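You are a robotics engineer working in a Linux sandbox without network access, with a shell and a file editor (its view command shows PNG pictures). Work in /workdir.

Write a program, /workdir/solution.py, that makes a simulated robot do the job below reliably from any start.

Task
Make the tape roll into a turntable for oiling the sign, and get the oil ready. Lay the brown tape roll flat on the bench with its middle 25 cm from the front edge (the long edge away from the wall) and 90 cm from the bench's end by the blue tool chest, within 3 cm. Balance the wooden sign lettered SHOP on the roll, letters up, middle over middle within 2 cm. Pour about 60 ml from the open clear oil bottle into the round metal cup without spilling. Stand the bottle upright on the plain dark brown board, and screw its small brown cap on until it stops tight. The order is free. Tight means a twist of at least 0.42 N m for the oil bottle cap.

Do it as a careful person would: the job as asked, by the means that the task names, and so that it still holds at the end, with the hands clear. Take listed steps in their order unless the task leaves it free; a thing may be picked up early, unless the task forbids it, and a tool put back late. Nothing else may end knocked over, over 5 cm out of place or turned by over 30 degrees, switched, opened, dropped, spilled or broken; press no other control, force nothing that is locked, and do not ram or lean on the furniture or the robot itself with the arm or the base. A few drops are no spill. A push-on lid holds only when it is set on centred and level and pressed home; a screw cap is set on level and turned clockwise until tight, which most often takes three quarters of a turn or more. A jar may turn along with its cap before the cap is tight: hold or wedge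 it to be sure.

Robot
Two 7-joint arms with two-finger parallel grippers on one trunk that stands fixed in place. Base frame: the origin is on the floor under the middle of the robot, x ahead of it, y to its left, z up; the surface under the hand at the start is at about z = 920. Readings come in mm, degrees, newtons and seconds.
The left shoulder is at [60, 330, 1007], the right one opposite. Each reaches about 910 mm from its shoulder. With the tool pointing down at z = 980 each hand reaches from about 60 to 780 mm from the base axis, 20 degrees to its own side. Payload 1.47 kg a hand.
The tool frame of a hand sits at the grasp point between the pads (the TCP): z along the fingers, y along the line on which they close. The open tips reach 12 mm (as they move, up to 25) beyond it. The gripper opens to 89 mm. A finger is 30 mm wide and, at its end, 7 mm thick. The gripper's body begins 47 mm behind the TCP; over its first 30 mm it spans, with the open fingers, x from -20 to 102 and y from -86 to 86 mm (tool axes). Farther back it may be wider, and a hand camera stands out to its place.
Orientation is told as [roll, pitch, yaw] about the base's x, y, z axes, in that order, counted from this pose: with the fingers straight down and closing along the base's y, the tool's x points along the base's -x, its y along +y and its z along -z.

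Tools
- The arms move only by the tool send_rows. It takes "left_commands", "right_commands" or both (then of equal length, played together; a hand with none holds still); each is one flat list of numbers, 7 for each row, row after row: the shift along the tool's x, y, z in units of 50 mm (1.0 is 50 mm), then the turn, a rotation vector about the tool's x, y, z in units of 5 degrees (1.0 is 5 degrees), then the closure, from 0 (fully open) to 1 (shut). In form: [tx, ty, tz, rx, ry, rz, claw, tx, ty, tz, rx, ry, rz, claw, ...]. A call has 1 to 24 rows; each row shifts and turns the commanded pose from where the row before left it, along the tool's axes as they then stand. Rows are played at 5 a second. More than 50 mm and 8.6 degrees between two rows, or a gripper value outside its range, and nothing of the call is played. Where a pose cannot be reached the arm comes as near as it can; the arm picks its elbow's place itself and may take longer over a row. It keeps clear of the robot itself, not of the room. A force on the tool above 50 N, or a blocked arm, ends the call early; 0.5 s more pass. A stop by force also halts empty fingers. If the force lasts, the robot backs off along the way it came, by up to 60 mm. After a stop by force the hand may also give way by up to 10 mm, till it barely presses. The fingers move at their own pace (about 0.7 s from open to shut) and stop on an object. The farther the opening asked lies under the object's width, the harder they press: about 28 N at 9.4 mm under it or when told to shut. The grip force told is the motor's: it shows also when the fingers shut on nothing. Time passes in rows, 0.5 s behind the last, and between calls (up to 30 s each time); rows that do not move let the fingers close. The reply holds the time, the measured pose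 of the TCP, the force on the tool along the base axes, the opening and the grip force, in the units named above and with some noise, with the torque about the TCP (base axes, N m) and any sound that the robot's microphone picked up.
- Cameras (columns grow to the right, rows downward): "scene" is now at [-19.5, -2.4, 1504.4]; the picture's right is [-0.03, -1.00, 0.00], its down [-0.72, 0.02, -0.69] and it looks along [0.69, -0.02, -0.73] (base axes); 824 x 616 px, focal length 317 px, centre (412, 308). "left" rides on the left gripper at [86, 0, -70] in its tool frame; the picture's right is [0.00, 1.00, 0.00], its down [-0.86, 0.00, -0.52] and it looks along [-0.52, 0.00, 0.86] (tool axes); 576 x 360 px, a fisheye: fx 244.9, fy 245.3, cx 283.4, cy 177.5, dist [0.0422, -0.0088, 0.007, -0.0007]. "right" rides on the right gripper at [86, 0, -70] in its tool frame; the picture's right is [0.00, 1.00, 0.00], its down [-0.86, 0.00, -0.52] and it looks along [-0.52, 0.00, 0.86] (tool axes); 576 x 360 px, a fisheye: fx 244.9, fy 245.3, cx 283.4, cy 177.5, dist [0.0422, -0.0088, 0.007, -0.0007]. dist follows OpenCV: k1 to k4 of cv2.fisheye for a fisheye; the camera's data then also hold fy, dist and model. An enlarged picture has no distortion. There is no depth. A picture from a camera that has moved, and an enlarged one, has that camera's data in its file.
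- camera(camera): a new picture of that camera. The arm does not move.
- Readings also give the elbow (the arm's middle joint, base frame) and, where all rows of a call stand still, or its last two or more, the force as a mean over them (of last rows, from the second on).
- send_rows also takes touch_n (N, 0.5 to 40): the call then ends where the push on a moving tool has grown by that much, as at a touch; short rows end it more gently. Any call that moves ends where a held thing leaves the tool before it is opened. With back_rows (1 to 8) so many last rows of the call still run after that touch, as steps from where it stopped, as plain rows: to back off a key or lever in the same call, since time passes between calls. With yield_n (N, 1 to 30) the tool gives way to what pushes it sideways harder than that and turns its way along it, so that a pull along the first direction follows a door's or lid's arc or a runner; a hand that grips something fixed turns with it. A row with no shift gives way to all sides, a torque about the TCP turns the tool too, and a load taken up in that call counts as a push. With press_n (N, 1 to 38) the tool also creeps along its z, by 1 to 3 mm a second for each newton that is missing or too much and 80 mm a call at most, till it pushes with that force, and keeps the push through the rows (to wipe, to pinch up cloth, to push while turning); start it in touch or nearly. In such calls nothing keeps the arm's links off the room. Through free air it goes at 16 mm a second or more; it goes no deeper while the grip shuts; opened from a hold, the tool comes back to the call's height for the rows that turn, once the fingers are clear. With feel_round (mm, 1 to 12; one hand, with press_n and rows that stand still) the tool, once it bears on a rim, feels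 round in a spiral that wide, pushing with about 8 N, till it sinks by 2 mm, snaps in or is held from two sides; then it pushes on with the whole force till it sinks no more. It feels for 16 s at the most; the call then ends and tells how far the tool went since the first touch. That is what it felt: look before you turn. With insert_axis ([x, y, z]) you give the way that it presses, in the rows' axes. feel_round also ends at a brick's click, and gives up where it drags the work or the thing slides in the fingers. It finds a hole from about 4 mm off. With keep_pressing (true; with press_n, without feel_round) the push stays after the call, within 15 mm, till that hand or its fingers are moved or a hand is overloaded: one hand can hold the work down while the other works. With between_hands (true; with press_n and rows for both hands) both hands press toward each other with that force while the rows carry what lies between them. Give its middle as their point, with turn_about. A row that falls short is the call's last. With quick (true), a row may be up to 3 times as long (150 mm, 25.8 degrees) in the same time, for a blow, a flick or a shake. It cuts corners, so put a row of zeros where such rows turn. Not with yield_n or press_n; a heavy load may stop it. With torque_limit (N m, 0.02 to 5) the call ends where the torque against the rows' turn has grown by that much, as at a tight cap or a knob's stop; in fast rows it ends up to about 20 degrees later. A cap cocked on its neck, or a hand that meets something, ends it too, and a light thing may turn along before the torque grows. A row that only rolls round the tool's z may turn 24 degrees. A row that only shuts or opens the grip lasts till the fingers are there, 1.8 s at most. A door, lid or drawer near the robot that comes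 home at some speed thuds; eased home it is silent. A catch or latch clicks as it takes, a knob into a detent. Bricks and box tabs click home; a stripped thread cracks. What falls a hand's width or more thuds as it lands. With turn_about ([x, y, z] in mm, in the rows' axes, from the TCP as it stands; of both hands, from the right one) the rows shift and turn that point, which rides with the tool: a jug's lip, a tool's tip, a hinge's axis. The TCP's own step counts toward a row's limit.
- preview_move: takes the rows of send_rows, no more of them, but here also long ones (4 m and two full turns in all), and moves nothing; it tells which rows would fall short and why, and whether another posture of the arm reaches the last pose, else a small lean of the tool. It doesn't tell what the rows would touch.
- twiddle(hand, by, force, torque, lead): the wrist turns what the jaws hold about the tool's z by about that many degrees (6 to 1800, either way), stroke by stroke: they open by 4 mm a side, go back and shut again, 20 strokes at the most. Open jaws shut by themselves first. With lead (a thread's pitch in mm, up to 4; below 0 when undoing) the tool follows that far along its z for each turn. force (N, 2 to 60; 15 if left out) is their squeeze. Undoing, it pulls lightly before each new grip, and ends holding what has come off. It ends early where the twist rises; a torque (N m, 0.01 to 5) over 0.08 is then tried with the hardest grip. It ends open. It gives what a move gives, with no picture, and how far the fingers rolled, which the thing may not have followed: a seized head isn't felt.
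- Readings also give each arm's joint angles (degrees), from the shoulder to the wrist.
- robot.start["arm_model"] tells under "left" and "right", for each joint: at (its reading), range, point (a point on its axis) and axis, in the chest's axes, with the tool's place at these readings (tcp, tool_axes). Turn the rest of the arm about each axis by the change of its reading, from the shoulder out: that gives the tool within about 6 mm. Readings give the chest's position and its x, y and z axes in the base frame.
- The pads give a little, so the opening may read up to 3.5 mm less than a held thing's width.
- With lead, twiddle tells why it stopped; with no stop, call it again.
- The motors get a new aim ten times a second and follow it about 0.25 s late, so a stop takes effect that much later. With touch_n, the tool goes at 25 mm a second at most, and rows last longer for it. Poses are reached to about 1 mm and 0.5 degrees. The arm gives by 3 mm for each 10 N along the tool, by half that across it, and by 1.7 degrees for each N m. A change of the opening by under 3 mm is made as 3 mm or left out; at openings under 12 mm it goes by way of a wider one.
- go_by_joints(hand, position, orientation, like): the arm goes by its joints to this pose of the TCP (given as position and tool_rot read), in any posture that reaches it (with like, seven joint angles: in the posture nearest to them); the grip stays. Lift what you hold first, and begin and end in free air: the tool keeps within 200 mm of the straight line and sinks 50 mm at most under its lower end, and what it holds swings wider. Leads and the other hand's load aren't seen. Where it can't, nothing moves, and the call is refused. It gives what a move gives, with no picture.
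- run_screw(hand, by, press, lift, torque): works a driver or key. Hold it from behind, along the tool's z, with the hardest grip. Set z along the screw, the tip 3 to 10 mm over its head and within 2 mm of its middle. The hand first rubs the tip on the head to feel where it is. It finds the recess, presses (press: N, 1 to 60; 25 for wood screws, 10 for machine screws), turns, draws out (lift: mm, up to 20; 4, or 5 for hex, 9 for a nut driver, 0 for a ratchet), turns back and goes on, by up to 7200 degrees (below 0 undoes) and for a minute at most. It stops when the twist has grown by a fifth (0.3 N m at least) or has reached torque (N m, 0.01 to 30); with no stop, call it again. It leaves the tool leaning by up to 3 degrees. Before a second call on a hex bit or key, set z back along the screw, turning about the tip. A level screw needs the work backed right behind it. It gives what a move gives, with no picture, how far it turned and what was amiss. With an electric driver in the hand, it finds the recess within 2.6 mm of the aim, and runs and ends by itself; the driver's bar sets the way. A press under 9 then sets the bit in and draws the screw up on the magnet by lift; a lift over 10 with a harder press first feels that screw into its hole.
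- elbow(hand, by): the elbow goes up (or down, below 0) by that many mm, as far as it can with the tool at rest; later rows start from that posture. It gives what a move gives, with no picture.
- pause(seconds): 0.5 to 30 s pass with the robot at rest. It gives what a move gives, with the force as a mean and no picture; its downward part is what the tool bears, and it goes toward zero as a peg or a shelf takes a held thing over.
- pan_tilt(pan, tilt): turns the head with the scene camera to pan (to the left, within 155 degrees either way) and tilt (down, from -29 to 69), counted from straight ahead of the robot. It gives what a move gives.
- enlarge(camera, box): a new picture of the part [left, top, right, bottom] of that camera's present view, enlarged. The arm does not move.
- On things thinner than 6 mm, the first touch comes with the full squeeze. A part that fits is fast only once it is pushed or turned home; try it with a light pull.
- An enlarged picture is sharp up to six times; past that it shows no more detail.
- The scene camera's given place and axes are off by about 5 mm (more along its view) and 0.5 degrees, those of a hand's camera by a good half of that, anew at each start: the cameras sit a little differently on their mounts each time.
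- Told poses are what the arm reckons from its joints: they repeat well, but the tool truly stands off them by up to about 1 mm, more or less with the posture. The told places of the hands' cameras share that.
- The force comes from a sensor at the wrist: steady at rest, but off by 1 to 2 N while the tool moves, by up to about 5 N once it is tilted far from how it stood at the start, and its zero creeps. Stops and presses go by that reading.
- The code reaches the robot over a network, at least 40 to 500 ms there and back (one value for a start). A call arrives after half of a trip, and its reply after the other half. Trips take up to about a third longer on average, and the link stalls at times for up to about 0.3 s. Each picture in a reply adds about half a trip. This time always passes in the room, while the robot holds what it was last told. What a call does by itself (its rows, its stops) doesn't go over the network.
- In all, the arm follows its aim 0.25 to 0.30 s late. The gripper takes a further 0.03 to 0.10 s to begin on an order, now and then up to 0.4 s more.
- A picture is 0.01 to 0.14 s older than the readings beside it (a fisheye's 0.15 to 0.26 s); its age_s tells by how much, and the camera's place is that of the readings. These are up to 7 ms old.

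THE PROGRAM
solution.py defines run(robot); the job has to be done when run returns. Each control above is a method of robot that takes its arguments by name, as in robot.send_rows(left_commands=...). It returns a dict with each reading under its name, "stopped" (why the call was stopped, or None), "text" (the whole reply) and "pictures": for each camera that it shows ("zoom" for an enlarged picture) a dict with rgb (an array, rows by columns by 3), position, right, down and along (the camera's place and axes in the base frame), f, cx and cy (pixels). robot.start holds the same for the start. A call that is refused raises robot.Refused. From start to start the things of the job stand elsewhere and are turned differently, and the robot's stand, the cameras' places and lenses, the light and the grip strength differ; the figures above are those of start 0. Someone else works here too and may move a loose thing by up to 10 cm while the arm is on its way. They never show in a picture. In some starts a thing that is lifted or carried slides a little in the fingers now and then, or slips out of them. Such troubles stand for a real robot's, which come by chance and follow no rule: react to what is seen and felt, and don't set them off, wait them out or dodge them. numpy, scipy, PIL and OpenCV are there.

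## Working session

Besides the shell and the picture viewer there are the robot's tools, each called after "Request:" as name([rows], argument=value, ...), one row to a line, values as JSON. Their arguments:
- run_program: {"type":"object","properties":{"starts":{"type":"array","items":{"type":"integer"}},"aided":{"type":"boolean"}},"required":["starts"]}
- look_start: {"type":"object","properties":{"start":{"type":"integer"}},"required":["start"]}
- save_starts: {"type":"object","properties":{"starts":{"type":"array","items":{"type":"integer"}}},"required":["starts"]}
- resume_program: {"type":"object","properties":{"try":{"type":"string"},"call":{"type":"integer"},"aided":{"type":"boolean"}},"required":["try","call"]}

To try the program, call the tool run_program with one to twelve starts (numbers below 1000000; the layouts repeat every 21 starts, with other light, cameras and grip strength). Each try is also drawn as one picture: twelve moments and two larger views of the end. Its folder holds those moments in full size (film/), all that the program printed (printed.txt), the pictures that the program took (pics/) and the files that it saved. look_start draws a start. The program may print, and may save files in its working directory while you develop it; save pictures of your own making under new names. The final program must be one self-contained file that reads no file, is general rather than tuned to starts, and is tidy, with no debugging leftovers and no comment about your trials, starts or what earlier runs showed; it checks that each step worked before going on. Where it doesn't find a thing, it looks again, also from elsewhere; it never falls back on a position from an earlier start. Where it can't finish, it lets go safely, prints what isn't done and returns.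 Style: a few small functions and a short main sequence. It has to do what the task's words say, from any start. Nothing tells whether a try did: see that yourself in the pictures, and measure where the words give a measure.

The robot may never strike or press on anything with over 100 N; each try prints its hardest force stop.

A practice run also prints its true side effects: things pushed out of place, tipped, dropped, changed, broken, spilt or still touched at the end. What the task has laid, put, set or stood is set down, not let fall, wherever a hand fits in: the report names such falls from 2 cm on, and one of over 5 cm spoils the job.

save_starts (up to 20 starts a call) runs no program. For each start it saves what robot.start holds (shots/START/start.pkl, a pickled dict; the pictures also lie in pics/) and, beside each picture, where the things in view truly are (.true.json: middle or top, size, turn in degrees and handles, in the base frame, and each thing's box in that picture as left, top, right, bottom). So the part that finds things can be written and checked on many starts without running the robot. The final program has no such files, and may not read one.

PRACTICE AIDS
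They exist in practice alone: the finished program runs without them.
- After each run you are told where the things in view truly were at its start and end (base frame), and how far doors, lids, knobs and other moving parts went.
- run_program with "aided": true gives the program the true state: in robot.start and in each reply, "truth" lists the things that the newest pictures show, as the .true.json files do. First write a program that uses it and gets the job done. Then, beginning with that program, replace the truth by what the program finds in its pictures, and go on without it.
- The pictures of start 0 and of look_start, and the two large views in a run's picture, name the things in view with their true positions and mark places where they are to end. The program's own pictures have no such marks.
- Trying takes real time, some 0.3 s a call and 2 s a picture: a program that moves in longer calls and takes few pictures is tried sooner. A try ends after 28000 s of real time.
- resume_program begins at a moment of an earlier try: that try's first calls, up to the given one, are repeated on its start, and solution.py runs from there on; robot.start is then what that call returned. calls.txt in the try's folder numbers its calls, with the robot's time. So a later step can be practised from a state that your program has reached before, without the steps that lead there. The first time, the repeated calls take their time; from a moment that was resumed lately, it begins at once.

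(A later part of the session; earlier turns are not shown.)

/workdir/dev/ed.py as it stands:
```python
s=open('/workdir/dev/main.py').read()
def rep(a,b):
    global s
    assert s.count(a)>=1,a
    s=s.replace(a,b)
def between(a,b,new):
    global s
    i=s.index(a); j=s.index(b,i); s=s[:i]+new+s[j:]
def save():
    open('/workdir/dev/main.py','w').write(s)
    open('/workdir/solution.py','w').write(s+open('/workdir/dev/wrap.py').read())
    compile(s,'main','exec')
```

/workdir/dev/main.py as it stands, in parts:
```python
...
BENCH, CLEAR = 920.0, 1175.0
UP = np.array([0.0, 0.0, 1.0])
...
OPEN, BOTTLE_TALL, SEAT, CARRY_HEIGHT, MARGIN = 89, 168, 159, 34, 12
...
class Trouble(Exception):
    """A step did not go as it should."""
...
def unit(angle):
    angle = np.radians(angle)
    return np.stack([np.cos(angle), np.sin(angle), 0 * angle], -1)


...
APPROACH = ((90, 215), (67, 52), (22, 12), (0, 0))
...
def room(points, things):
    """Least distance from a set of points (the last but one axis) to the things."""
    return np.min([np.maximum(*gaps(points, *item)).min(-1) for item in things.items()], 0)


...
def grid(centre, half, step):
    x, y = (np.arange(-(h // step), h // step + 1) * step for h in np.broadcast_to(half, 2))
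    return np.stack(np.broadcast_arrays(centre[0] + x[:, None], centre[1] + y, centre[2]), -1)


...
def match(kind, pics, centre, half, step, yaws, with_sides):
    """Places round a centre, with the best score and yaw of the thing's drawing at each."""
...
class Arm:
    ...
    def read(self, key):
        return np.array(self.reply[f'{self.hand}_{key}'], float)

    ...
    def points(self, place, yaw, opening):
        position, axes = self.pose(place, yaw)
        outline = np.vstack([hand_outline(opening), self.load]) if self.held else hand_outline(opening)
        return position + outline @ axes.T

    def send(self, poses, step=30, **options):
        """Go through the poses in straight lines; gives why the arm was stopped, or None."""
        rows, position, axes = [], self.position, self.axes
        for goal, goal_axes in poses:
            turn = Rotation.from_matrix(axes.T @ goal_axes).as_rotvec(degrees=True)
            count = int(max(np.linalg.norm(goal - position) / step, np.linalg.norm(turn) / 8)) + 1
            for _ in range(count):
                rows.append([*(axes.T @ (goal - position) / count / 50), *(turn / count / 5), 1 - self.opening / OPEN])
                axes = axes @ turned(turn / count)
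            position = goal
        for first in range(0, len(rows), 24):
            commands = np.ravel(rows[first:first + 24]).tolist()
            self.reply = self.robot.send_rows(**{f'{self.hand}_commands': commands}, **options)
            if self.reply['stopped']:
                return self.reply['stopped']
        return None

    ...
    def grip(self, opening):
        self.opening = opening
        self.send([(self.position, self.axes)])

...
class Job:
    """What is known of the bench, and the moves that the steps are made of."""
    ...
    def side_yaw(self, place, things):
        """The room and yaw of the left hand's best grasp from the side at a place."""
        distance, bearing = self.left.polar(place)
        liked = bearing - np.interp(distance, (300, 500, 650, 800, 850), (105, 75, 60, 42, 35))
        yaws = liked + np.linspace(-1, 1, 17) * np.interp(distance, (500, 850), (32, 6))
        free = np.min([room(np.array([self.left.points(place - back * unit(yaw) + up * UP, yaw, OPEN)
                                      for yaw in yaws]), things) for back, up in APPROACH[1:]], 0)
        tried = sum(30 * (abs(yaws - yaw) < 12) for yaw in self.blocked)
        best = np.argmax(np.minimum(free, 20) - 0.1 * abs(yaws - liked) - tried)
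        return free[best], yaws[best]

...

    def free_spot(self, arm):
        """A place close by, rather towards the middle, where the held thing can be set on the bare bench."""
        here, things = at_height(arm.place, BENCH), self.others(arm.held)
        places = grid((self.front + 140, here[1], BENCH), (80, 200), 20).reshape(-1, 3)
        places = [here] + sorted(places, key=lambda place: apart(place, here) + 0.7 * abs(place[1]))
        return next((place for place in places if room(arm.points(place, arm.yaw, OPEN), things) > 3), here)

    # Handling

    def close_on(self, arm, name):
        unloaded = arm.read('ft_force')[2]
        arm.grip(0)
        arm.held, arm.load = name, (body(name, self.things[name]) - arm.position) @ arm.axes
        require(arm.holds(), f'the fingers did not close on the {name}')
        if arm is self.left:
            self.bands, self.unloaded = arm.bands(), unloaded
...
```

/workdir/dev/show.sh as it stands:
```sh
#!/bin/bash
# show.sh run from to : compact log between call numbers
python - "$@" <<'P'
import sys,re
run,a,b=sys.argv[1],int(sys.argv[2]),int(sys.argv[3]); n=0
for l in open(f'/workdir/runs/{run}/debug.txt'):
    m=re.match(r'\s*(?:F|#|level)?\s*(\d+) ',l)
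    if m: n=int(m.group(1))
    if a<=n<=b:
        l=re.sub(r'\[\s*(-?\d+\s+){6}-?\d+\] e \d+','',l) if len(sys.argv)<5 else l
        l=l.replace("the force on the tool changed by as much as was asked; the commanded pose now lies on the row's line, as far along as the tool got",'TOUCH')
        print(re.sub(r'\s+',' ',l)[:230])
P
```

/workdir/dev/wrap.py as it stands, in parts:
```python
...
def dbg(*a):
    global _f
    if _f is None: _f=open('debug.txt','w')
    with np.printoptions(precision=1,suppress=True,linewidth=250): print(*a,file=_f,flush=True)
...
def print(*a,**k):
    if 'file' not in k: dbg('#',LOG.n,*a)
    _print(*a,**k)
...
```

Request:
run_program(starts=[44,45,46,47,48,49,50,51,52,53,54,58], aided=true)

```text
start 44: the program ran to its end; ended at 473 s after 251 calls; force stops 0; side effects: none; picture: runs/017_start44/film.png
truly, at the start (base frame, mm): tape roll middle [517.0, -258.0, 937.0], turned 96.0 degrees; bench wing top top [770.0, 180.0, 920.0], turned -90.0 degrees; engraved shop sign middle [630.0, -367.0, 929.0], turned -90.0 degrees; finishing oil bottle middle [318.0, 9.0, 1004.0], turned 89.0 degrees; oil cup middle [393.0, 227.0, 950.0], turned -173.0 degrees; walnut blank middle [552.0, 69.0, 929.0], turned 87.0 degrees; oil bottle cap middle [400.0, -10.0, 928.0], turned -90.0 degrees; sanding block middle [635.0, 305.0, 935.0], turned -18.0 degrees
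truly, at the end (base frame, mm): tape roll middle [537.0, -96.0, 937.0], turned 96.0 degrees; bench wing top top [770.0, 180.0, 920.0], turned -90.0 degrees; engraved shop sign middle [540.0, -94.0, 964.0], turned -20.0 degrees; finishing oil bottle middle [556.0, 71.0, 1022.0], turned 128.0 degrees; oil cup middle [393.0, 227.0, 950.0], turned -173.0 degrees; walnut blank middle [552.0, 69.0, 929.0], turned 87.0 degrees; rubber stamp middle [600.0, 525.0, 959.0], turned -78.0 degrees; sponge middle [625.0, 415.0, 936.0]; job card middle [610.0, 670.0, 920.0], turned -97.0 degrees; bench brush middle [735.0, 440.0, 959.0], turned -88.0 degrees; sanding block middle [635.0, 305.0, 935.0], turned -18.0 degrees
measure_bench done 
find_things done 
pour_oil done 59 ml
put_cap_on done 
tighten_cap done 
stand_on_board done 
lay_tape done 
balance_sign done 
The job is done.

start 45: the program ran to its end; ended at 447 s after 254 calls; force stops 0; side effects: none; picture: runs/017_start45/film.png
truly, at the start (base frame, mm): tape roll middle [439.0, -153.0, 937.0], turned 90.0 degrees; bench wing top top [820.0, 130.0, 920.0], turned -90.0 degrees; engraved shop sign middle [735.0, -363.0, 929.0], turned -90.0 degrees; finishing oil bottle middle [455.0, 38.0, 1004.0], turned -30.0 degrees; oil cup middle [527.0, 365.0, 950.0], turned 7.0 degrees; walnut blank middle [670.0, 115.0, 929.0], turned -84.0 degrees; oil bottle cap middle [450.0, -60.0, 928.0], turned -90.0 degrees
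truly, at the end (base frame, mm): tape roll middle [584.0, -139.0, 937.0], turned 89.0 degrees; bench wing top top [820.0, 130.0, 920.0], turned -90.0 degrees; engraved shop sign middle [584.0, -137.0, 964.0], turned -90.0 degrees; finishing oil bottle middle [671.0, 115.0, 1022.0], turned -5.0 degrees; oil cup middle [527.0, 365.0, 950.0], turned 7.0 degrees; walnut blank middle [670.0, 115.0, 929.0], turned -84.0 degrees; rubber stamp middle [650.0, 475.0, 959.0], turned -78.0 degrees; job card middle [660.0, 620.0, 920.0], turned -97.0 degrees; sponge middle [675.0, 365.0, 936.0]
measure_bench done 
find_things done 
pour_oil done 62 ml
put_cap_on done 
tighten_cap done 
stand_on_board done 
lay_tape done 
balance_sign done 
The job is done.

start 46: the program ran to its end; ended at 302 s after 244 calls; force stops 0; side effects: none; picture: runs/017_start46/film.png
truly, at the start (base frame, mm): tape roll middle [363.0, -207.0, 937.0], turned -96.0 degrees; bench wing top top [720.0, 130.0, 920.0], turned -90.0 degrees; engraved shop sign middle [579.0, -316.0, 929.0], turned -90.0 degrees; finishing oil bottle middle [301.0, 66.0, 1004.0], turned -18.0 degrees; oil cup middle [430.0, 237.0, 950.0], turned -133.0 degrees; walnut blank middle [593.0, -8.0, 929.0], turned -175.0 degrees; oil bottle cap middle [350.0, -60.0, 928.0], turned -90.0 degrees; sanding block middle [585.0, 255.0, 935.0], turned -18.0 degrees
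truly, at the end (base frame, mm): tape roll middle [477.0, -145.0, 937.0], turned -95.0 degrees; bench wing top top [720.0, 130.0, 920.0], turned -90.0 degrees; engraved shop sign middle [474.0, -147.0, 964.0], turned -70.0 degrees; finishing oil bottle middle [589.0, -8.0, 1022.0], turned 41.0 degrees; oil cup middle [430.0, 237.0, 950.0], turned -133.0 degrees; walnut blank middle [593.0, -8.0, 929.0], turned -175.0 degrees; rubber stamp middle [550.0, 475.0, 959.0], turned -78.0 degrees; job card middle [560.0, 620.0, 920.0], turned -97.0 degrees; sponge middle [575.0, 365.0, 936.0]; bench brush middle [685.0, 390.0, 959.0], turned -88.0 degrees; sanding block middle [585.0, 255.0, 935.0], turned -18.0 degrees; ink pad middle [735.0, 615.0, 928.0], turned -90.0 degrees
measure_bench done 
find_things done 
pour_oil done 58 ml
put_cap_on done 
tighten_cap done 
stand_on_board done 
lay_tape done 
balance_sign done 
The job is done.

start 47: the simulator could not run this start; take another

start 48: the program ran to its end; ended at 336 s after 267 calls; force stops 0; side effects: none; picture: runs/017_start48/film.png
truly, at the start (base frame, mm): tape roll middle [489.0, -270.0, 937.0], turned 6.0 degrees; bench wing top top [770.0, 130.0, 920.0], turned -90.0 degrees; engraved shop sign middle [714.0, -183.0, 929.0], turned -90.0 degrees; finishing oil bottle middle [437.0, 31.0, 1004.0], turned -77.0 degrees; oil cup middle [476.0, 374.0, 950.0], turned -110.0 degrees; walnut blank middle [612.0, 70.0, 929.0], turned 141.0 degrees; oil bottle cap middle [400.0, -60.0, 928.0], turned -90.0 degrees; sanding block middle [635.0, 255.0, 935.0], turned -18.0 degrees
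truly, at the end (base frame, mm): tape roll middle [539.0, -141.0, 937.0], turned 6.0 degrees; bench wing top top [770.0, 130.0, 920.0], turned -90.0 degrees; engraved shop sign middle [546.0, -140.0, 964.0], turned -90.0 degrees; finishing oil bottle middle [617.0, 67.0, 1022.0], turned -44.0 degrees; oil cup middle [476.0, 374.0, 950.0], turned -110.0 degrees; walnut blank middle [612.0, 70.0, 929.0], turned 141.0 degrees; rubber stamp middle [600.0, 475.0, 959.0], turned -78.0 degrees; job card middle [610.0, 620.0, 920.0], turned -97.0 degrees; sponge middle [625.0, 365.0, 936.0]; bench brush middle [735.0, 390.0, 959.0], turned -88.0 degrees
measure_bench done 
find_things done 
pour_oil done 59 ml
put_cap_on done 
tighten_cap done 
stand_on_board done 
lay_tape done 
balance_sign done 
The job is done.

start 49: the program ran to its end; ended at 442 s after 315 calls; force stops 0; side effects: none; picture: runs/017_start49/film.png
truly, at the start (base frame, mm): tape roll middle [482.0, -234.0, 937.0], turned 96.0 degrees; bench wing top top [720.0, 180.0, 920.0], turned -90.0 degrees; engraved shop sign middle [663.0, -159.0, 929.0], turned -90.0 degrees; finishing oil bottle middle [425.0, 121.0, 1004.0], turned 164.0 degrees; oil cup middle [376.0, 400.0, 950.0], turned 37.0 degrees; walnut blank middle [575.0, 92.0, 929.0], turned -177.0 degrees; oil bottle cap middle [350.0, -10.0, 928.0], turned -90.0 degrees; sanding block middle [585.0, 305.0, 935.0], turned -18.0 degrees; sponge middle [575.0, 415.0, 936.0]
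truly, at the end (base frame, mm): tape roll middle [481.0, -92.0, 937.0], turned 96.0 degrees; bench wing top top [720.0, 180.0, 920.0], turned -90.0 degrees; engraved shop sign middle [481.0, -91.0, 964.0], turned -90.0 degrees; finishing oil bottle middle [576.0, 90.0, 1022.0], turned -137.0 degrees; oil cup middle [375.0, 424.0, 950.0], turned 33.0 degrees; walnut blank middle [575.0, 92.0, 929.0], turned -177.0 degrees; rubber stamp middle [550.0, 525.0, 959.0], turned -78.0 degrees; sponge middle [575.0, 415.0, 936.0]; job card middle [560.0, 670.0, 920.0], turned -97.0 degrees; bench brush middle [685.0, 440.0, 959.0], turned -88.0 degrees; sanding block middle [585.0, 305.0, 935.0], turned -18.0 degrees; ink pad middle [735.0, 665.0, 928.0], turned -90.0 degrees
measure_bench done 
find_things done 
pour_oil: the bottle slid in the fingers
pour_oil done 59 ml
put_cap_on: the bottle slid in the fingers
put_cap_on done 
tighten_cap done 
stand_on_board done 
lay_tape done 
balance_sign: the fingers came down on something at the sign
balance_sign done 
The job is done.

start 50: the program ran to its end; ended at 324 s after 259 calls; force stops 0; side effects: none; picture: runs/017_start50/film.png
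truly, at the start (base frame, mm): tape roll middle [320.0, -171.0, 937.0], turned 179.0 degrees; bench wing top top [770.0, 130.0, 920.0], turned -90.0 degrees; engraved shop sign middle [532.0, -314.0, 929.0], turned -90.0 degrees; finishing oil bottle middle [658.0, -54.0, 1004.0], turned 65.0 degrees; oil cup middle [486.0, 392.0, 950.0], turned 30.0 degrees; walnut blank middle [460.0, 158.0, 929.0], turned 129.0 degrees; oil bottle cap middle [400.0, -60.0, 928.0], turned -90.0 degrees
truly, at the end (base frame, mm): tape roll middle [537.0, -142.0, 937.0], turned 179.0 degrees; bench wing top top [770.0, 130.0, 920.0], turned -90.0 degrees; engraved shop sign middle [538.0, -142.0, 964.0], turned -90.0 degrees; finishing oil bottle middle [460.0, 158.0, 1022.0], turned 38.0 degrees; oil cup middle [486.0, 392.0, 950.0], turned 30.0 degrees; walnut blank middle [460.0, 158.0, 929.0], turned 129.0 degrees; rubber stamp middle [600.0, 475.0, 959.0], turned -78.0 degrees; job card middle [610.0, 620.0, 920.0], turned -97.0 degrees; oil bottle cap middle [460.0, 158.0, 1101.0], turned -16.0 degrees; sponge middle [625.0, 365.0, 936.0]; bench brush middle [735.0, 390.0, 959.0], turned -88.0 degrees
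measure_bench done 
find_things done 
pour_oil done 59 ml
put_cap_on done 
tighten_cap done 
stand_on_board done 
lay_tape done 
balance_sign done 
The job is done.

start 51: the program ran to its end; ended at 368 s after 260 calls; force stops 0; side effects: none; picture: runs/017_start51/film.png
truly, at the start (base frame, mm): tape roll middle [401.0, -223.0, 937.0], turned -179.0 degrees; bench wing top top [820.0, 130.0, 920.0], turned -90.0 degrees; engraved shop sign middle [734.0, -154.0, 929.0], turned -90.0 degrees; finishing oil bottle middle [550.0, 252.0, 1004.0], turned 145.0 degrees; oil cup middle [409.0, 332.0, 950.0], turned -8.0 degrees; walnut blank middle [721.0, 70.0, 929.0], turned 13.0 degrees; oil bottle cap middle [450.0, -60.0, 928.0], turned -90.0 degrees
truly, at the end (base frame, mm): tape roll middle [587.0, -137.0, 937.0], turned -178.0 degrees; bench wing top top [820.0, 130.0, 920.0], turned -90.0 degrees; engraved shop sign middle [585.0, -133.0, 964.0], turned -90.0 degrees; finishing oil bottle middle [718.0, 71.0, 1022.0], turned 151.0 degrees; oil cup middle [409.0, 332.0, 950.0], turned -8.0 degrees; walnut blank middle [721.0, 70.0, 929.0], turned 13.0 degrees; rubber stamp middle [650.0, 475.0, 959.0], turned -78.0 degrees; job card middle [660.0, 620.0, 920.0], turned -97.0 degrees; sponge middle [675.0, 365.0, 936.0]
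measure_bench done 
find_things done 
pour_oil done 62 ml
put_cap_on done 
tighten_cap done 
stand_on_board done 
lay_tape done 
balance_sign done 
The job is done.

start 52: the program ran to its end; ended at 424 s after 311 calls; force stops 0; side effects: none; picture: runs/017_start52/film.png
truly, at the start (base frame, mm): tape roll middle [403.0, -346.0, 937.0], turned 87.0 degrees; bench wing top top [770.0, 80.0, 920.0], turned -90.0 degrees; engraved shop sign middle [696.0, -497.0, 929.0], turned -90.0 degrees; finishing oil bottle middle [401.0, -19.0, 1004.0], turned 40.0 degrees; oil cup middle [467.0, 250.0, 950.0], turned -115.0 degrees; walnut blank middle [649.0, 12.0, 929.0], turned 138.0 degrees; oil bottle cap middle [400.0, -110.0, 928.0], turned -90.0 degrees
truly, at the end (base frame, mm): tape roll middle [540.0, -191.0, 937.0], turned 87.0 degrees; bench wing top top [770.0, 80.0, 920.0], turned -90.0 degrees; engraved shop sign middle [539.0, -188.0, 964.0], turned -90.0 degrees; finishing oil bottle middle [647.0, 17.0, 1022.0], turned 130.0 degrees; oil cup middle [467.0, 250.0, 950.0], turned -115.0 degrees; walnut blank middle [649.0, 12.0, 929.0], turned 138.0 degrees; rubber stamp middle [600.0, 425.0, 959.0], turned -78.0 degrees; job card middle [610.0, 570.0, 920.0], turned -97.0 degrees; sponge middle [625.0, 315.0, 936.0]
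truly, parts that move: escape key slides from 0 (shut) to 2 (open) mm: -0 at the start, -0 to -0 on the way, -0 at the end
measure_bench done 
find_things done 
pour_oil done 58 ml
put_cap_on: the bottle slid in the fingers
put_cap_on done 
tighten_cap done 
stand_on_board done 
lay_tape done 
balance_sign: the right arm was stopped: stopped in row 6 (right hand): the held thing left the tool; the commanded pose is now the measured one
balance_sign done 
The job is done.

start 53: the program ran to its end; ended at 424 s after 261 calls; force stops 0; side effects: none; picture: runs/017_start53/film.png
truly, at the start (base frame, mm): tape roll middle [353.0, -252.0, 937.0], turned 173.0 degrees; bench wing top top [770.0, 180.0, 920.0], turned -90.0 degrees; engraved shop sign middle [708.0, -142.0, 929.0], turned -90.0 degrees; finishing oil bottle middle [374.0, 188.0, 1004.0], turned 46.0 degrees; oil cup middle [395.0, 363.0, 950.0], turned -120.0 degrees; walnut blank middle [674.0, 131.0, 929.0], turned -88.0 degrees; oil bottle cap middle [400.0, -10.0, 928.0], turned -90.0 degrees
truly, at the end (base frame, mm): tape roll middle [534.0, -85.0, 937.0], turned 173.0 degrees; bench wing top top [770.0, 180.0, 920.0], turned -90.0 degrees; engraved shop sign middle [537.0, -79.0, 964.0], turned -90.0 degrees; finishing oil bottle middle [678.0, 131.0, 1022.0], turned 88.0 degrees; oil cup middle [395.0, 363.0, 950.0], turned -120.0 degrees; walnut blank middle [674.0, 131.0, 929.0], turned -88.0 degrees; rubber stamp middle [600.0, 525.0, 959.0], turned -78.0 degrees; sponge middle [625.0, 415.0, 936.0]; job card middle [610.0, 670.0, 920.0], turned -97.0 degrees; bench brush middle [735.0, 440.0, 959.0], turned -88.0 degrees; sanding block middle [635.0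, 305.0, 935.0], turned -18.0 degrees
measure_bench done 
find_things done 
pour_oil done 58 ml
put_cap_on done 
tighten_cap done 
stand_on_board done 
lay_tape done 
balance_sign: the fingers came down on something at the sign
balance_sign done 
The job is done.

start 54: the program ran to its end; ended at 318 s after 245 calls; force stops 0; side effects: none; picture: runs/017_start54/film.png
truly, at the start (base frame, mm): tape roll middle [421.0, -229.0, 937.0], turned -176.0 degrees; bench wing top top [770.0, 130.0, 920.0], turned -90.0 degrees; engraved shop sign middle [686.0, -299.0, 929.0], turned -90.0 degrees; finishing oil bottle middle [358.0, 49.0, 1004.0], turned 115.0 degrees; oil cup middle [536.0, 3.0, 950.0], turned 173.0 degrees; walnut blank middle [677.0, -54.0, 929.0], turned 88.0 degrees; oil bottle cap middle [400.0, -60.0, 928.0], turned -90.0 degrees
truly, at the end (base frame, mm): tape roll middle [539.0, -142.0, 937.0], turned -176.0 degrees; bench wing top top [770.0, 130.0, 920.0], turned -90.0 degrees; engraved shop sign middle [539.0, -139.0, 964.0], turned -40.0 degrees; finishing oil bottle middle [680.0, -52.0, 1022.0], turned 171.0 degrees; oil cup middle [536.0, 3.0, 950.0], turned 173.0 degrees; walnut blank middle [677.0, -54.0, 929.0], turned 88.0 degrees; rubber stamp middle [600.0, 475.0, 959.0], turned -78.0 degrees; job card middle [610.0, 620.0, 920.0], turned -97.0 degrees; sponge middle [625.0, 365.0, 936.0]; bench brush middle [735.0, 390.0, 959.0], turned -88.0 degrees
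measure_bench done 
find_things done 
pour_oil done 59 ml
put_cap_on done 
tighten_cap done 
stand_on_board done 
lay_tape done 
balance_sign done 
The job is done.

start 58: the program ran to its end; ended at 346 s after 241 calls; force stops 0; side effects: none; picture: runs/017_start58/film.png
truly, at the start (base frame, mm): tape roll middle [370.0, -124.0, 937.0], turned -93.0 degrees; bench wing top top [720.0, 180.0, 920.0], turned -90.0 degrees; engraved shop sign middle [637.0, -71.0, 929.0], turned -90.0 degrees; finishing oil bottle middle [527.0, 44.0, 1004.0], turned -167.0 degrees; oil cup middle [324.0, 76.0, 950.0], turned 94.0 degrees; walnut blank middle [597.0, 164.0, 929.0], turned -171.0 degrees; oil bottle cap middle [350.0, -10.0, 928.0], turned -90.0 degrees
truly, at the end (base frame, mm): tape roll middle [488.0, -81.0, 937.0], turned -93.0 degrees; bench wing top top [720.0, 180.0, 920.0], turned -90.0 degrees; engraved shop sign middle [485.0, -79.0, 964.0], turned -90.0 degrees; finishing oil bottle middle [592.0, 157.0, 1022.0], turned 169.0 degrees; oil cup middle [324.0, 76.0, 950.0], turned 94.0 degrees; walnut blank middle [597.0, 164.0, 929.0], turned -171.0 degrees; rubber stamp middle [550.0, 525.0, 959.0], turned -78.0 degrees; sponge middle [575.0, 415.0, 936.0]; job card middle [560.0, 670.0, 920.0], turned -97.0 degrees; bench brush middle [685.0, 440.0, 959.0], turned -88.0 degrees; sanding block middle [585.0, 305.0, 935.0], turned -18.0 degrees; oil bottle cap middle [592.0, 157.0, 1102.0], turned -151.0 degrees; ink pad middle [735.0, 665.0, 928.0], turned -90.0 degrees
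measure_bench done 
find_things done 
pour_oil done 55 ml
put_cap_on done 
tighten_cap done 
stand_on_board done 
lay_tape done 
balance_sign done 
The job is done.
```

```bash
cd /workdir/dev; grep -n "T oil cup\|^#" ../runs/017_start49/debug.txt; ./show.sh 017_start49 36 62 | cut -c1-170; grep -n -i "escape\|laptop\|key" ../runs/017_start52/debug.txt | head
```

```text
6:# 8 measure_bench done 
28:# 25 find_things done 
43:# 39 pour_oil: the bottle slid in the fingers
178:# 143 pour_oil done 59 ml
193:# 154 put_cap_on: the bottle slid in the fingers
201:      T oil cup [375.0, 424.0, 950.0] 33.0 0
282:# 226 put_cap_on done 
289:# 231 tighten_cap done 
319:# 249 stand_on_board done 
349:# 273 lay_tape done 
359:# 281 balance_sign: the fingers came down on something at the sign
396:# 311 balance_sign done 
401:# 315 The job is done.
 F 37 cup head [376.3 401.6 920. ] -4.5 0.55 err [0.3 1.6] 0.2s 
 T finishing oil bottle [425.0, 121.0, 1015.0] 167.0 1 
 38 send l 69.7 [428.7 128.4 1031.9] [-0.8 -60.0 -115.8] [0.2 -1.1 -2.5] 59.6 
 F 39 sunk 22 0.54 at0 0.07 far 0.54 true 23 df -2.3 
# 39 pour_oil: the bottle slid in the fingers 
 40 send r 71.5 [299.7 -559.7 1229.5] [0.0 0.0 -130.0] [0.2 0.0 0.1] 88.8 
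 T finishing oil bottle [425.0, 120.0, 1004.0] 167.0 1 
 42 send l 74.6 [429.0 128.1 1021.7] [-0.1 -60.1 -116.6] [-0.2 -1.2 -0.2] 59.6 ["stopped in row 4 (left hand): TOUCH"] 
 43 send l 75.6 [429.0 128.1 1021.7] [-0.1 -60.1 -116.6] [-0.2 -1.4 -0.3] 88.8 
 44 send l 78.2 [469.3 208.2 1236.5] [0.0 -59.8 -116.6] [0.3 -1.3 0.1] 88.8 
 45 send l 79.1 [469.2 208.0 1236.5] [0.0 -59.9 -116.7] [0.2 -1.4 -0.1] 88.8 
 46 go_b l 81.1 [419.9 520.0 1230.3] [0.3 -60.0 -70.4] [0.2 -0.5 -0.9] 88.8 
 F 47 bottle head [424.2 120.4 920. ] -4.5 0.39 err [-0.8 -0.6] 1.9s 
 F 48 cup head [376.3 401.6 920. ] -4.5 0.53 err [0.3 1.6] 0.2s 
 F 49 board head [576. 90.1 920. ] 3.0 0.59 err [ 1. -1.9] 0.7s 
 F 50 tape head [ 481.6 -237.7 920. ] -4.5 0.44 err [-0.4 -3.7] 0.3s 
 F 51 sign head [ 665. -162.9 920. ] 270.0 0.64 err [ 2. -3.9] 1.2s 
 F 52 cap head [348.9 -11.4 920. ] -4.5 0.68 err [-1.1 -1.4] 0.2s 
 F 53 bottle head [424.2 120.4 920. ] -4.5 0.40 err [-0.8 -0.6] 2.1s 
 54 go_b l 90.6 [468.5 207.1 1212.8] [-0.5 -59.9 -116.6] [0.3 -1.0 -0.3] 88.8 
 55 send l 96.0 [460.5 191.7 1094.5] [0.3 -59.9 -117.1] [0.3 -1.6 -0.2] 88.8 
 56 send l 98.5 [458.2 185.7 1049.9] [0.3 -59.9 -117.0] [0.1 -1.2 -0.3] 88.8 
 F 57 bottle head [424.1 120.4 920. ] -4.5 0.40 err [-0.9 -0.6] 2.0s 
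 58 send l 103.7 [437.6 147.4 1010.1] [0.3 -59.8 -117.1] [-0.1 -0.9 0.0] 88.8 
 F 59 bottle head [424.4 120.5 920. ] -4.5 0.35 err [-0.6 -0.5] 1.9s 
 60 send l 107.6 [427.2 127.7 997.8] [-0.2 -60.6 -116.6] [-0.1 -0.9 -0.1] 88.8 
 F 61 bottle head [424.3 120.3 920. ] -4.5 0.36 err [-0.7 -0.7] 2.0s 
 62 send l 111.5 [427.4 128.1 998.0] [-0.2 -60.5 -116.6] [-0.4 -0.8 -0.1] 59.6 
```

```bash
cd /workdir/dev; ./show.sh 017_start49 128 166 | cut -c1-190 | grep -v level; ls ../runs/017_start49/pics | grep left.png | tr '\n' ' '
```

```text
 128 send l 153.8 [472.4 374.3 1039.4] [58.5 15.9 -174.5] [0.2 -0.9 -3.0] 59.2 
 130 send l 154.8 [473.5 374.0 1037.6] [59.1 16.3 -174.4] [0.5 -0.6 -2.5] 59.2 
 T finishing oil bottle [471.0, 370.0, 1035.0] 76.0 87 
 132 send l 155.8 [472.1 374.9 1038.7] [58.5 15.8 -174.0] [0.2 -0.8 -3.0] 59.2 
 T finishing oil bottle [472.0, 368.0, 1034.0] 76.0 87 
 134 send l 156.8 [473.4 373.7 1038.5] [58.4 15.7 -174.6] [0.0 -0.7 -2.6] 59.2 
 136 send l 157.8 [471.9 374.1 1039.6] [58.8 17.0 -174.5] [0.3 -0.7 -2.6] 59.2 
 138 send l 158.8 [473.1 372.7 1039.0] [58.7 16.4 -174.6] [0.4 -0.8 -2.6] 59.2 
 T finishing oil bottle [473.0, 383.0, 1027.0] 129.0 73 
 140 send l 160.2 [473.7 389.9 1031.2] [59.9 0.7 -165.4] [0.6 -0.9 -2.4] 59.2 
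 T finishing oil bottle [376.0, 402.0, 1086.0] -150.0 6 
 143 send l 165.8 [373.8 408.9 1088.1] [-0.1 -60.0 -74.6] [0.0 -0.6 -2.6] 59.2 
# 143 pour_oil done 59 ml 
 F 144 cup head [376.5 401.6 920. ] -4.5 0.39 err [0.5 1.6] 0.3s 
 F 145 board head [576.1 91.1 920. ] 3.0 0.56 err [ 1.1 -0.9] 0.6s 
 F 146 tape head [ 481.6 -237.6 920. ] -4.5 0.44 err [-0.4 -3.6] 0.3s 
 F 147 sign head [ 665. -162.9 920. ] 270.0 0.64 err [ 2. -3.9] 1.3s 
 F 148 cap head [348.9 -11.4 920. ] -4.5 0.69 err [-1.1 -1.4] 0.1s 
 T finishing oil bottle [375.0, 402.0, 1077.0] -150.0 6 
 149 send l 170.6 [373.3 408.7 1078.3] [-0.1 -60.0 -74.6] [0.1 -0.4 -2.3] 59.2 
 F 150 sunk 9 0.42 at0 0.42 far 0.41 true 7 df -2.2 
 T finishing oil bottle [385.0, 353.0, 1077.0] -155.0 6 
 151 send l 172.6 [383.3 360.6 1078.7] [-0.1 -59.8 -80.2] [0.1 -0.4 -2.5] 59.2 
 F 152 sunk 9 0.44 at0 0.44 far 0.42 true 8 df -2.4 
 T finishing oil bottle [393.0, 305.0, 1073.0] -161.0 7 
 153 send l 174.6 [393.0 311.6 1078.1] [-0.4 -60.1 -86.1] [0.2 -0.6 -2.6] 59.2 
 F 154 sunk 13 0.42 at0 0.31 far 0.42 true 12 df -2.5 
# 154 put_cap_on: the bottle slid in the fingers 
 155 send r 175.6 [299.7 -559.6 1229.6] [0.0 0.0 -130.0] [0.3 0.2 -0.1] 88.8 
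 T finishing oil bottle [392.0, 205.0, 1072.0] -162.0 7 
 157 send l 179.5 [391.1 211.7 1078.2] [0.5 -60.0 -86.9] [0.2 -0.8 -2.5] 59.2 
 T finishing oil bottle [391.0, 205.0, 1006.0] -162.0 7 
 158 send l 183.2 [391.2 211.7 1011.6] [0.5 -60.1 -86.9] [-0.2 -0.7 -0.5] 59.2 ["stopped in row 16 (left hand): TOUCH"] 
 T finishing oil bottle [392.0, 195.0, 1004.0] -161.0 0 
 159 send l 184.5 [391.2 211.7 1011.5] [0.5 -60.0 -86.9] [0.1 -0.6 -0.6] 88.8 
 T oil cup [375.0, 424.0, 950.0] 33.0 0 
 160 send l 187.1 [386.9 302.8 1226.0] [-0.5 -59.8 -86.1] [0.1 -1.0 -1.2] 88.8 
 161 send l 187.9 [386.9 302.6 1226.3] [-0.5 -60.0 -86.2] [-0.2 -0.9 -1.3] 88.8 
 162 go_b l 190.3 [421.1 519.0 1230.0] [-0.2 -59.8 -69.9] [0.8 -0.6 -1.5] 88.8 
 F 163 bottle head [391.5 195.3 920. ] -4.5 0.38 err [-0.5 0.3] 2.0s 
 F 164 cup head [375.2 425.9 920. ] -4.5 0.51 err [0.2 1.9] 0.3s 
 F 165 board head [576. 91.1 920. ] 3.0 0.55 err [ 1. -0.9] 0.7s 
 F 166 tape head [ 481.6 -237.6 920. ] -4.5 0.44 err [-0.4 -3.6] 0.3s 
000_left.png 006_left.png 045_left.png 048_left.png 079_left.png 082_left.png 084_left.png 087_left.png 089_left.png 091_left.png 093_left.png 096_left.png 173_left.png 176_left.png 178_left.png 207_left.png 214_left.png 216_left.png 219_left.png 221_left.png 227_left.png 267_left.png 269_left.png 271_left.png 273_left.png 
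```

```bash
cd /workdir/dev; python - <<'E'
from ed import *
rep('''    def send(self, poses''','''    def swept(self, place, yaw):
        """Points that the open hand passes on the last of its way to a place, or on the first of its way back."""
        stages = np.array(APPROACH[1:])
        stages = np.vstack([stages, (stages[1:] + stages[:-1]) / 2]) if self.hand == 'left' else stages[-1:]
        return np.vstack([self.points(place - back * unit(yaw) + up * UP, yaw, OPEN) for back, up in stages])

    def send(self, poses''')
between("        free = np.min([room(np.array([self.left.points","        tried =",'''        free = room(np.array([self.left.swept(place, yaw) for yaw in yaws]), things)
''')
between("        places = grid((self.front + 140","    # Handling",'''        places = np.vstack([here, *grid((self.front + 140, here[1], BENCH), (80, 280), 20)])
        free = room(np.array([arm.swept(place, arm.yaw) for place in places]), things)
        way = np.linalg.norm(places - here, axis=1) + 0.7 * abs(places[:, 1])
        return places[np.argmax(30 * np.minimum(free, MARGIN) - way)]

''')
save()
E
cd ../runs; python - <<'E'
import re,glob
for r in (58,53,52,46,45):
    L=open(f'017_start{r}/debug.txt').read().split('\n')
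    out=[];t=None;l0=None
    for l in L:
        m=re.match(r'\s+\d+ send l ([\d.]+) ',l)
        if m: t=float(m.group(1))
        m=re.match(r'\s+level \d+ ([\d.]+)',l)
        if m:
            v=float(m.group(1)); l0=l0 or v
            if not out: t0=t
            out.append(f'{t-t0:.0f}:{(v-l0)*6.05:.1f}')
    print(r,l0,*out[-14:])
E
```

```text
58 23.12 19:8.7 20:15.1 22:22.4 22:25.8 24:28.6 25:35.2 26:42.5 27:47.4 28:52.0 29:54.5 30:57.1 31:57.9 32:59.3 34:55.2
53 23.77 17:0.0 18:-0.7 20:-0.1 21:0.0 22:2.1 24:7.5 25:18.9 27:27.8 28:33.7 30:38.5 31:45.3 32:54.6 34:58.8 36:58.1
52 23.78 17:0.0 18:3.3 19:10.4 20:19.7 21:25.6 22:28.3 23:32.0 24:37.9 25:45.0 26:51.1 27:54.7 28:56.7 29:58.9 31:58.4
46 23.52 17:7.0 18:13.9 19:20.7 20:24.6 21:27.0 22:33.2 23:43.2 24:47.9 24:51.5 26:54.5 26:56.1 27:58.2 28:60.6 30:57.9
45 24.0 29:0.3 31:0.0 33:4.6 35:13.9 37:23.5 39:34.3 41:39.1 43:45.3 44:48.8 46:53.1 48:55.5 50:57.2 52:60.6 54:61.9
```

```bash
cd /workdir/dev; cat > inject.py <<'E'

# ---- fault injection: sign let fall half over the roll; oil steps skipped
def _skip(job): pass
pour_oil=put_cap_on=tighten_cap=stand_on_board=_skip
_carry=Job.carry; _done=[]
def carry(self,arm,goal,yaw,least=CARRY_HEIGHT):
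    if arm.held=='sign' and not _done:
        _done.append(1)
        t=LOG.robot.start['truth']; k=[x for x in t if x['name']=='tape roll'][0]['centre']
        off={371:(50,0),380:(0,70),517:(-50,0),439:(0,-70),363:(42,60),489:(-42,-60),482:(0,105),320:(60,30),401:(-60,20),403:(20,-90),353:(-20,55),421:(-40,0)}.get(int(k[0]),(45,45))
        dbg('# inject',off)
        _carry(self,arm,goal+(*off,0),yaw,least); o=arm.opening; arm.grip(OPEN); arm.opening=o; arm.grip(0); raise Trouble('injected drop')
    _carry(self,arm,goal,yaw,least)
Job.carry=carry
E
cat main.py wrap.py inject.py > ../solution.py
```

```text
(no output)
```

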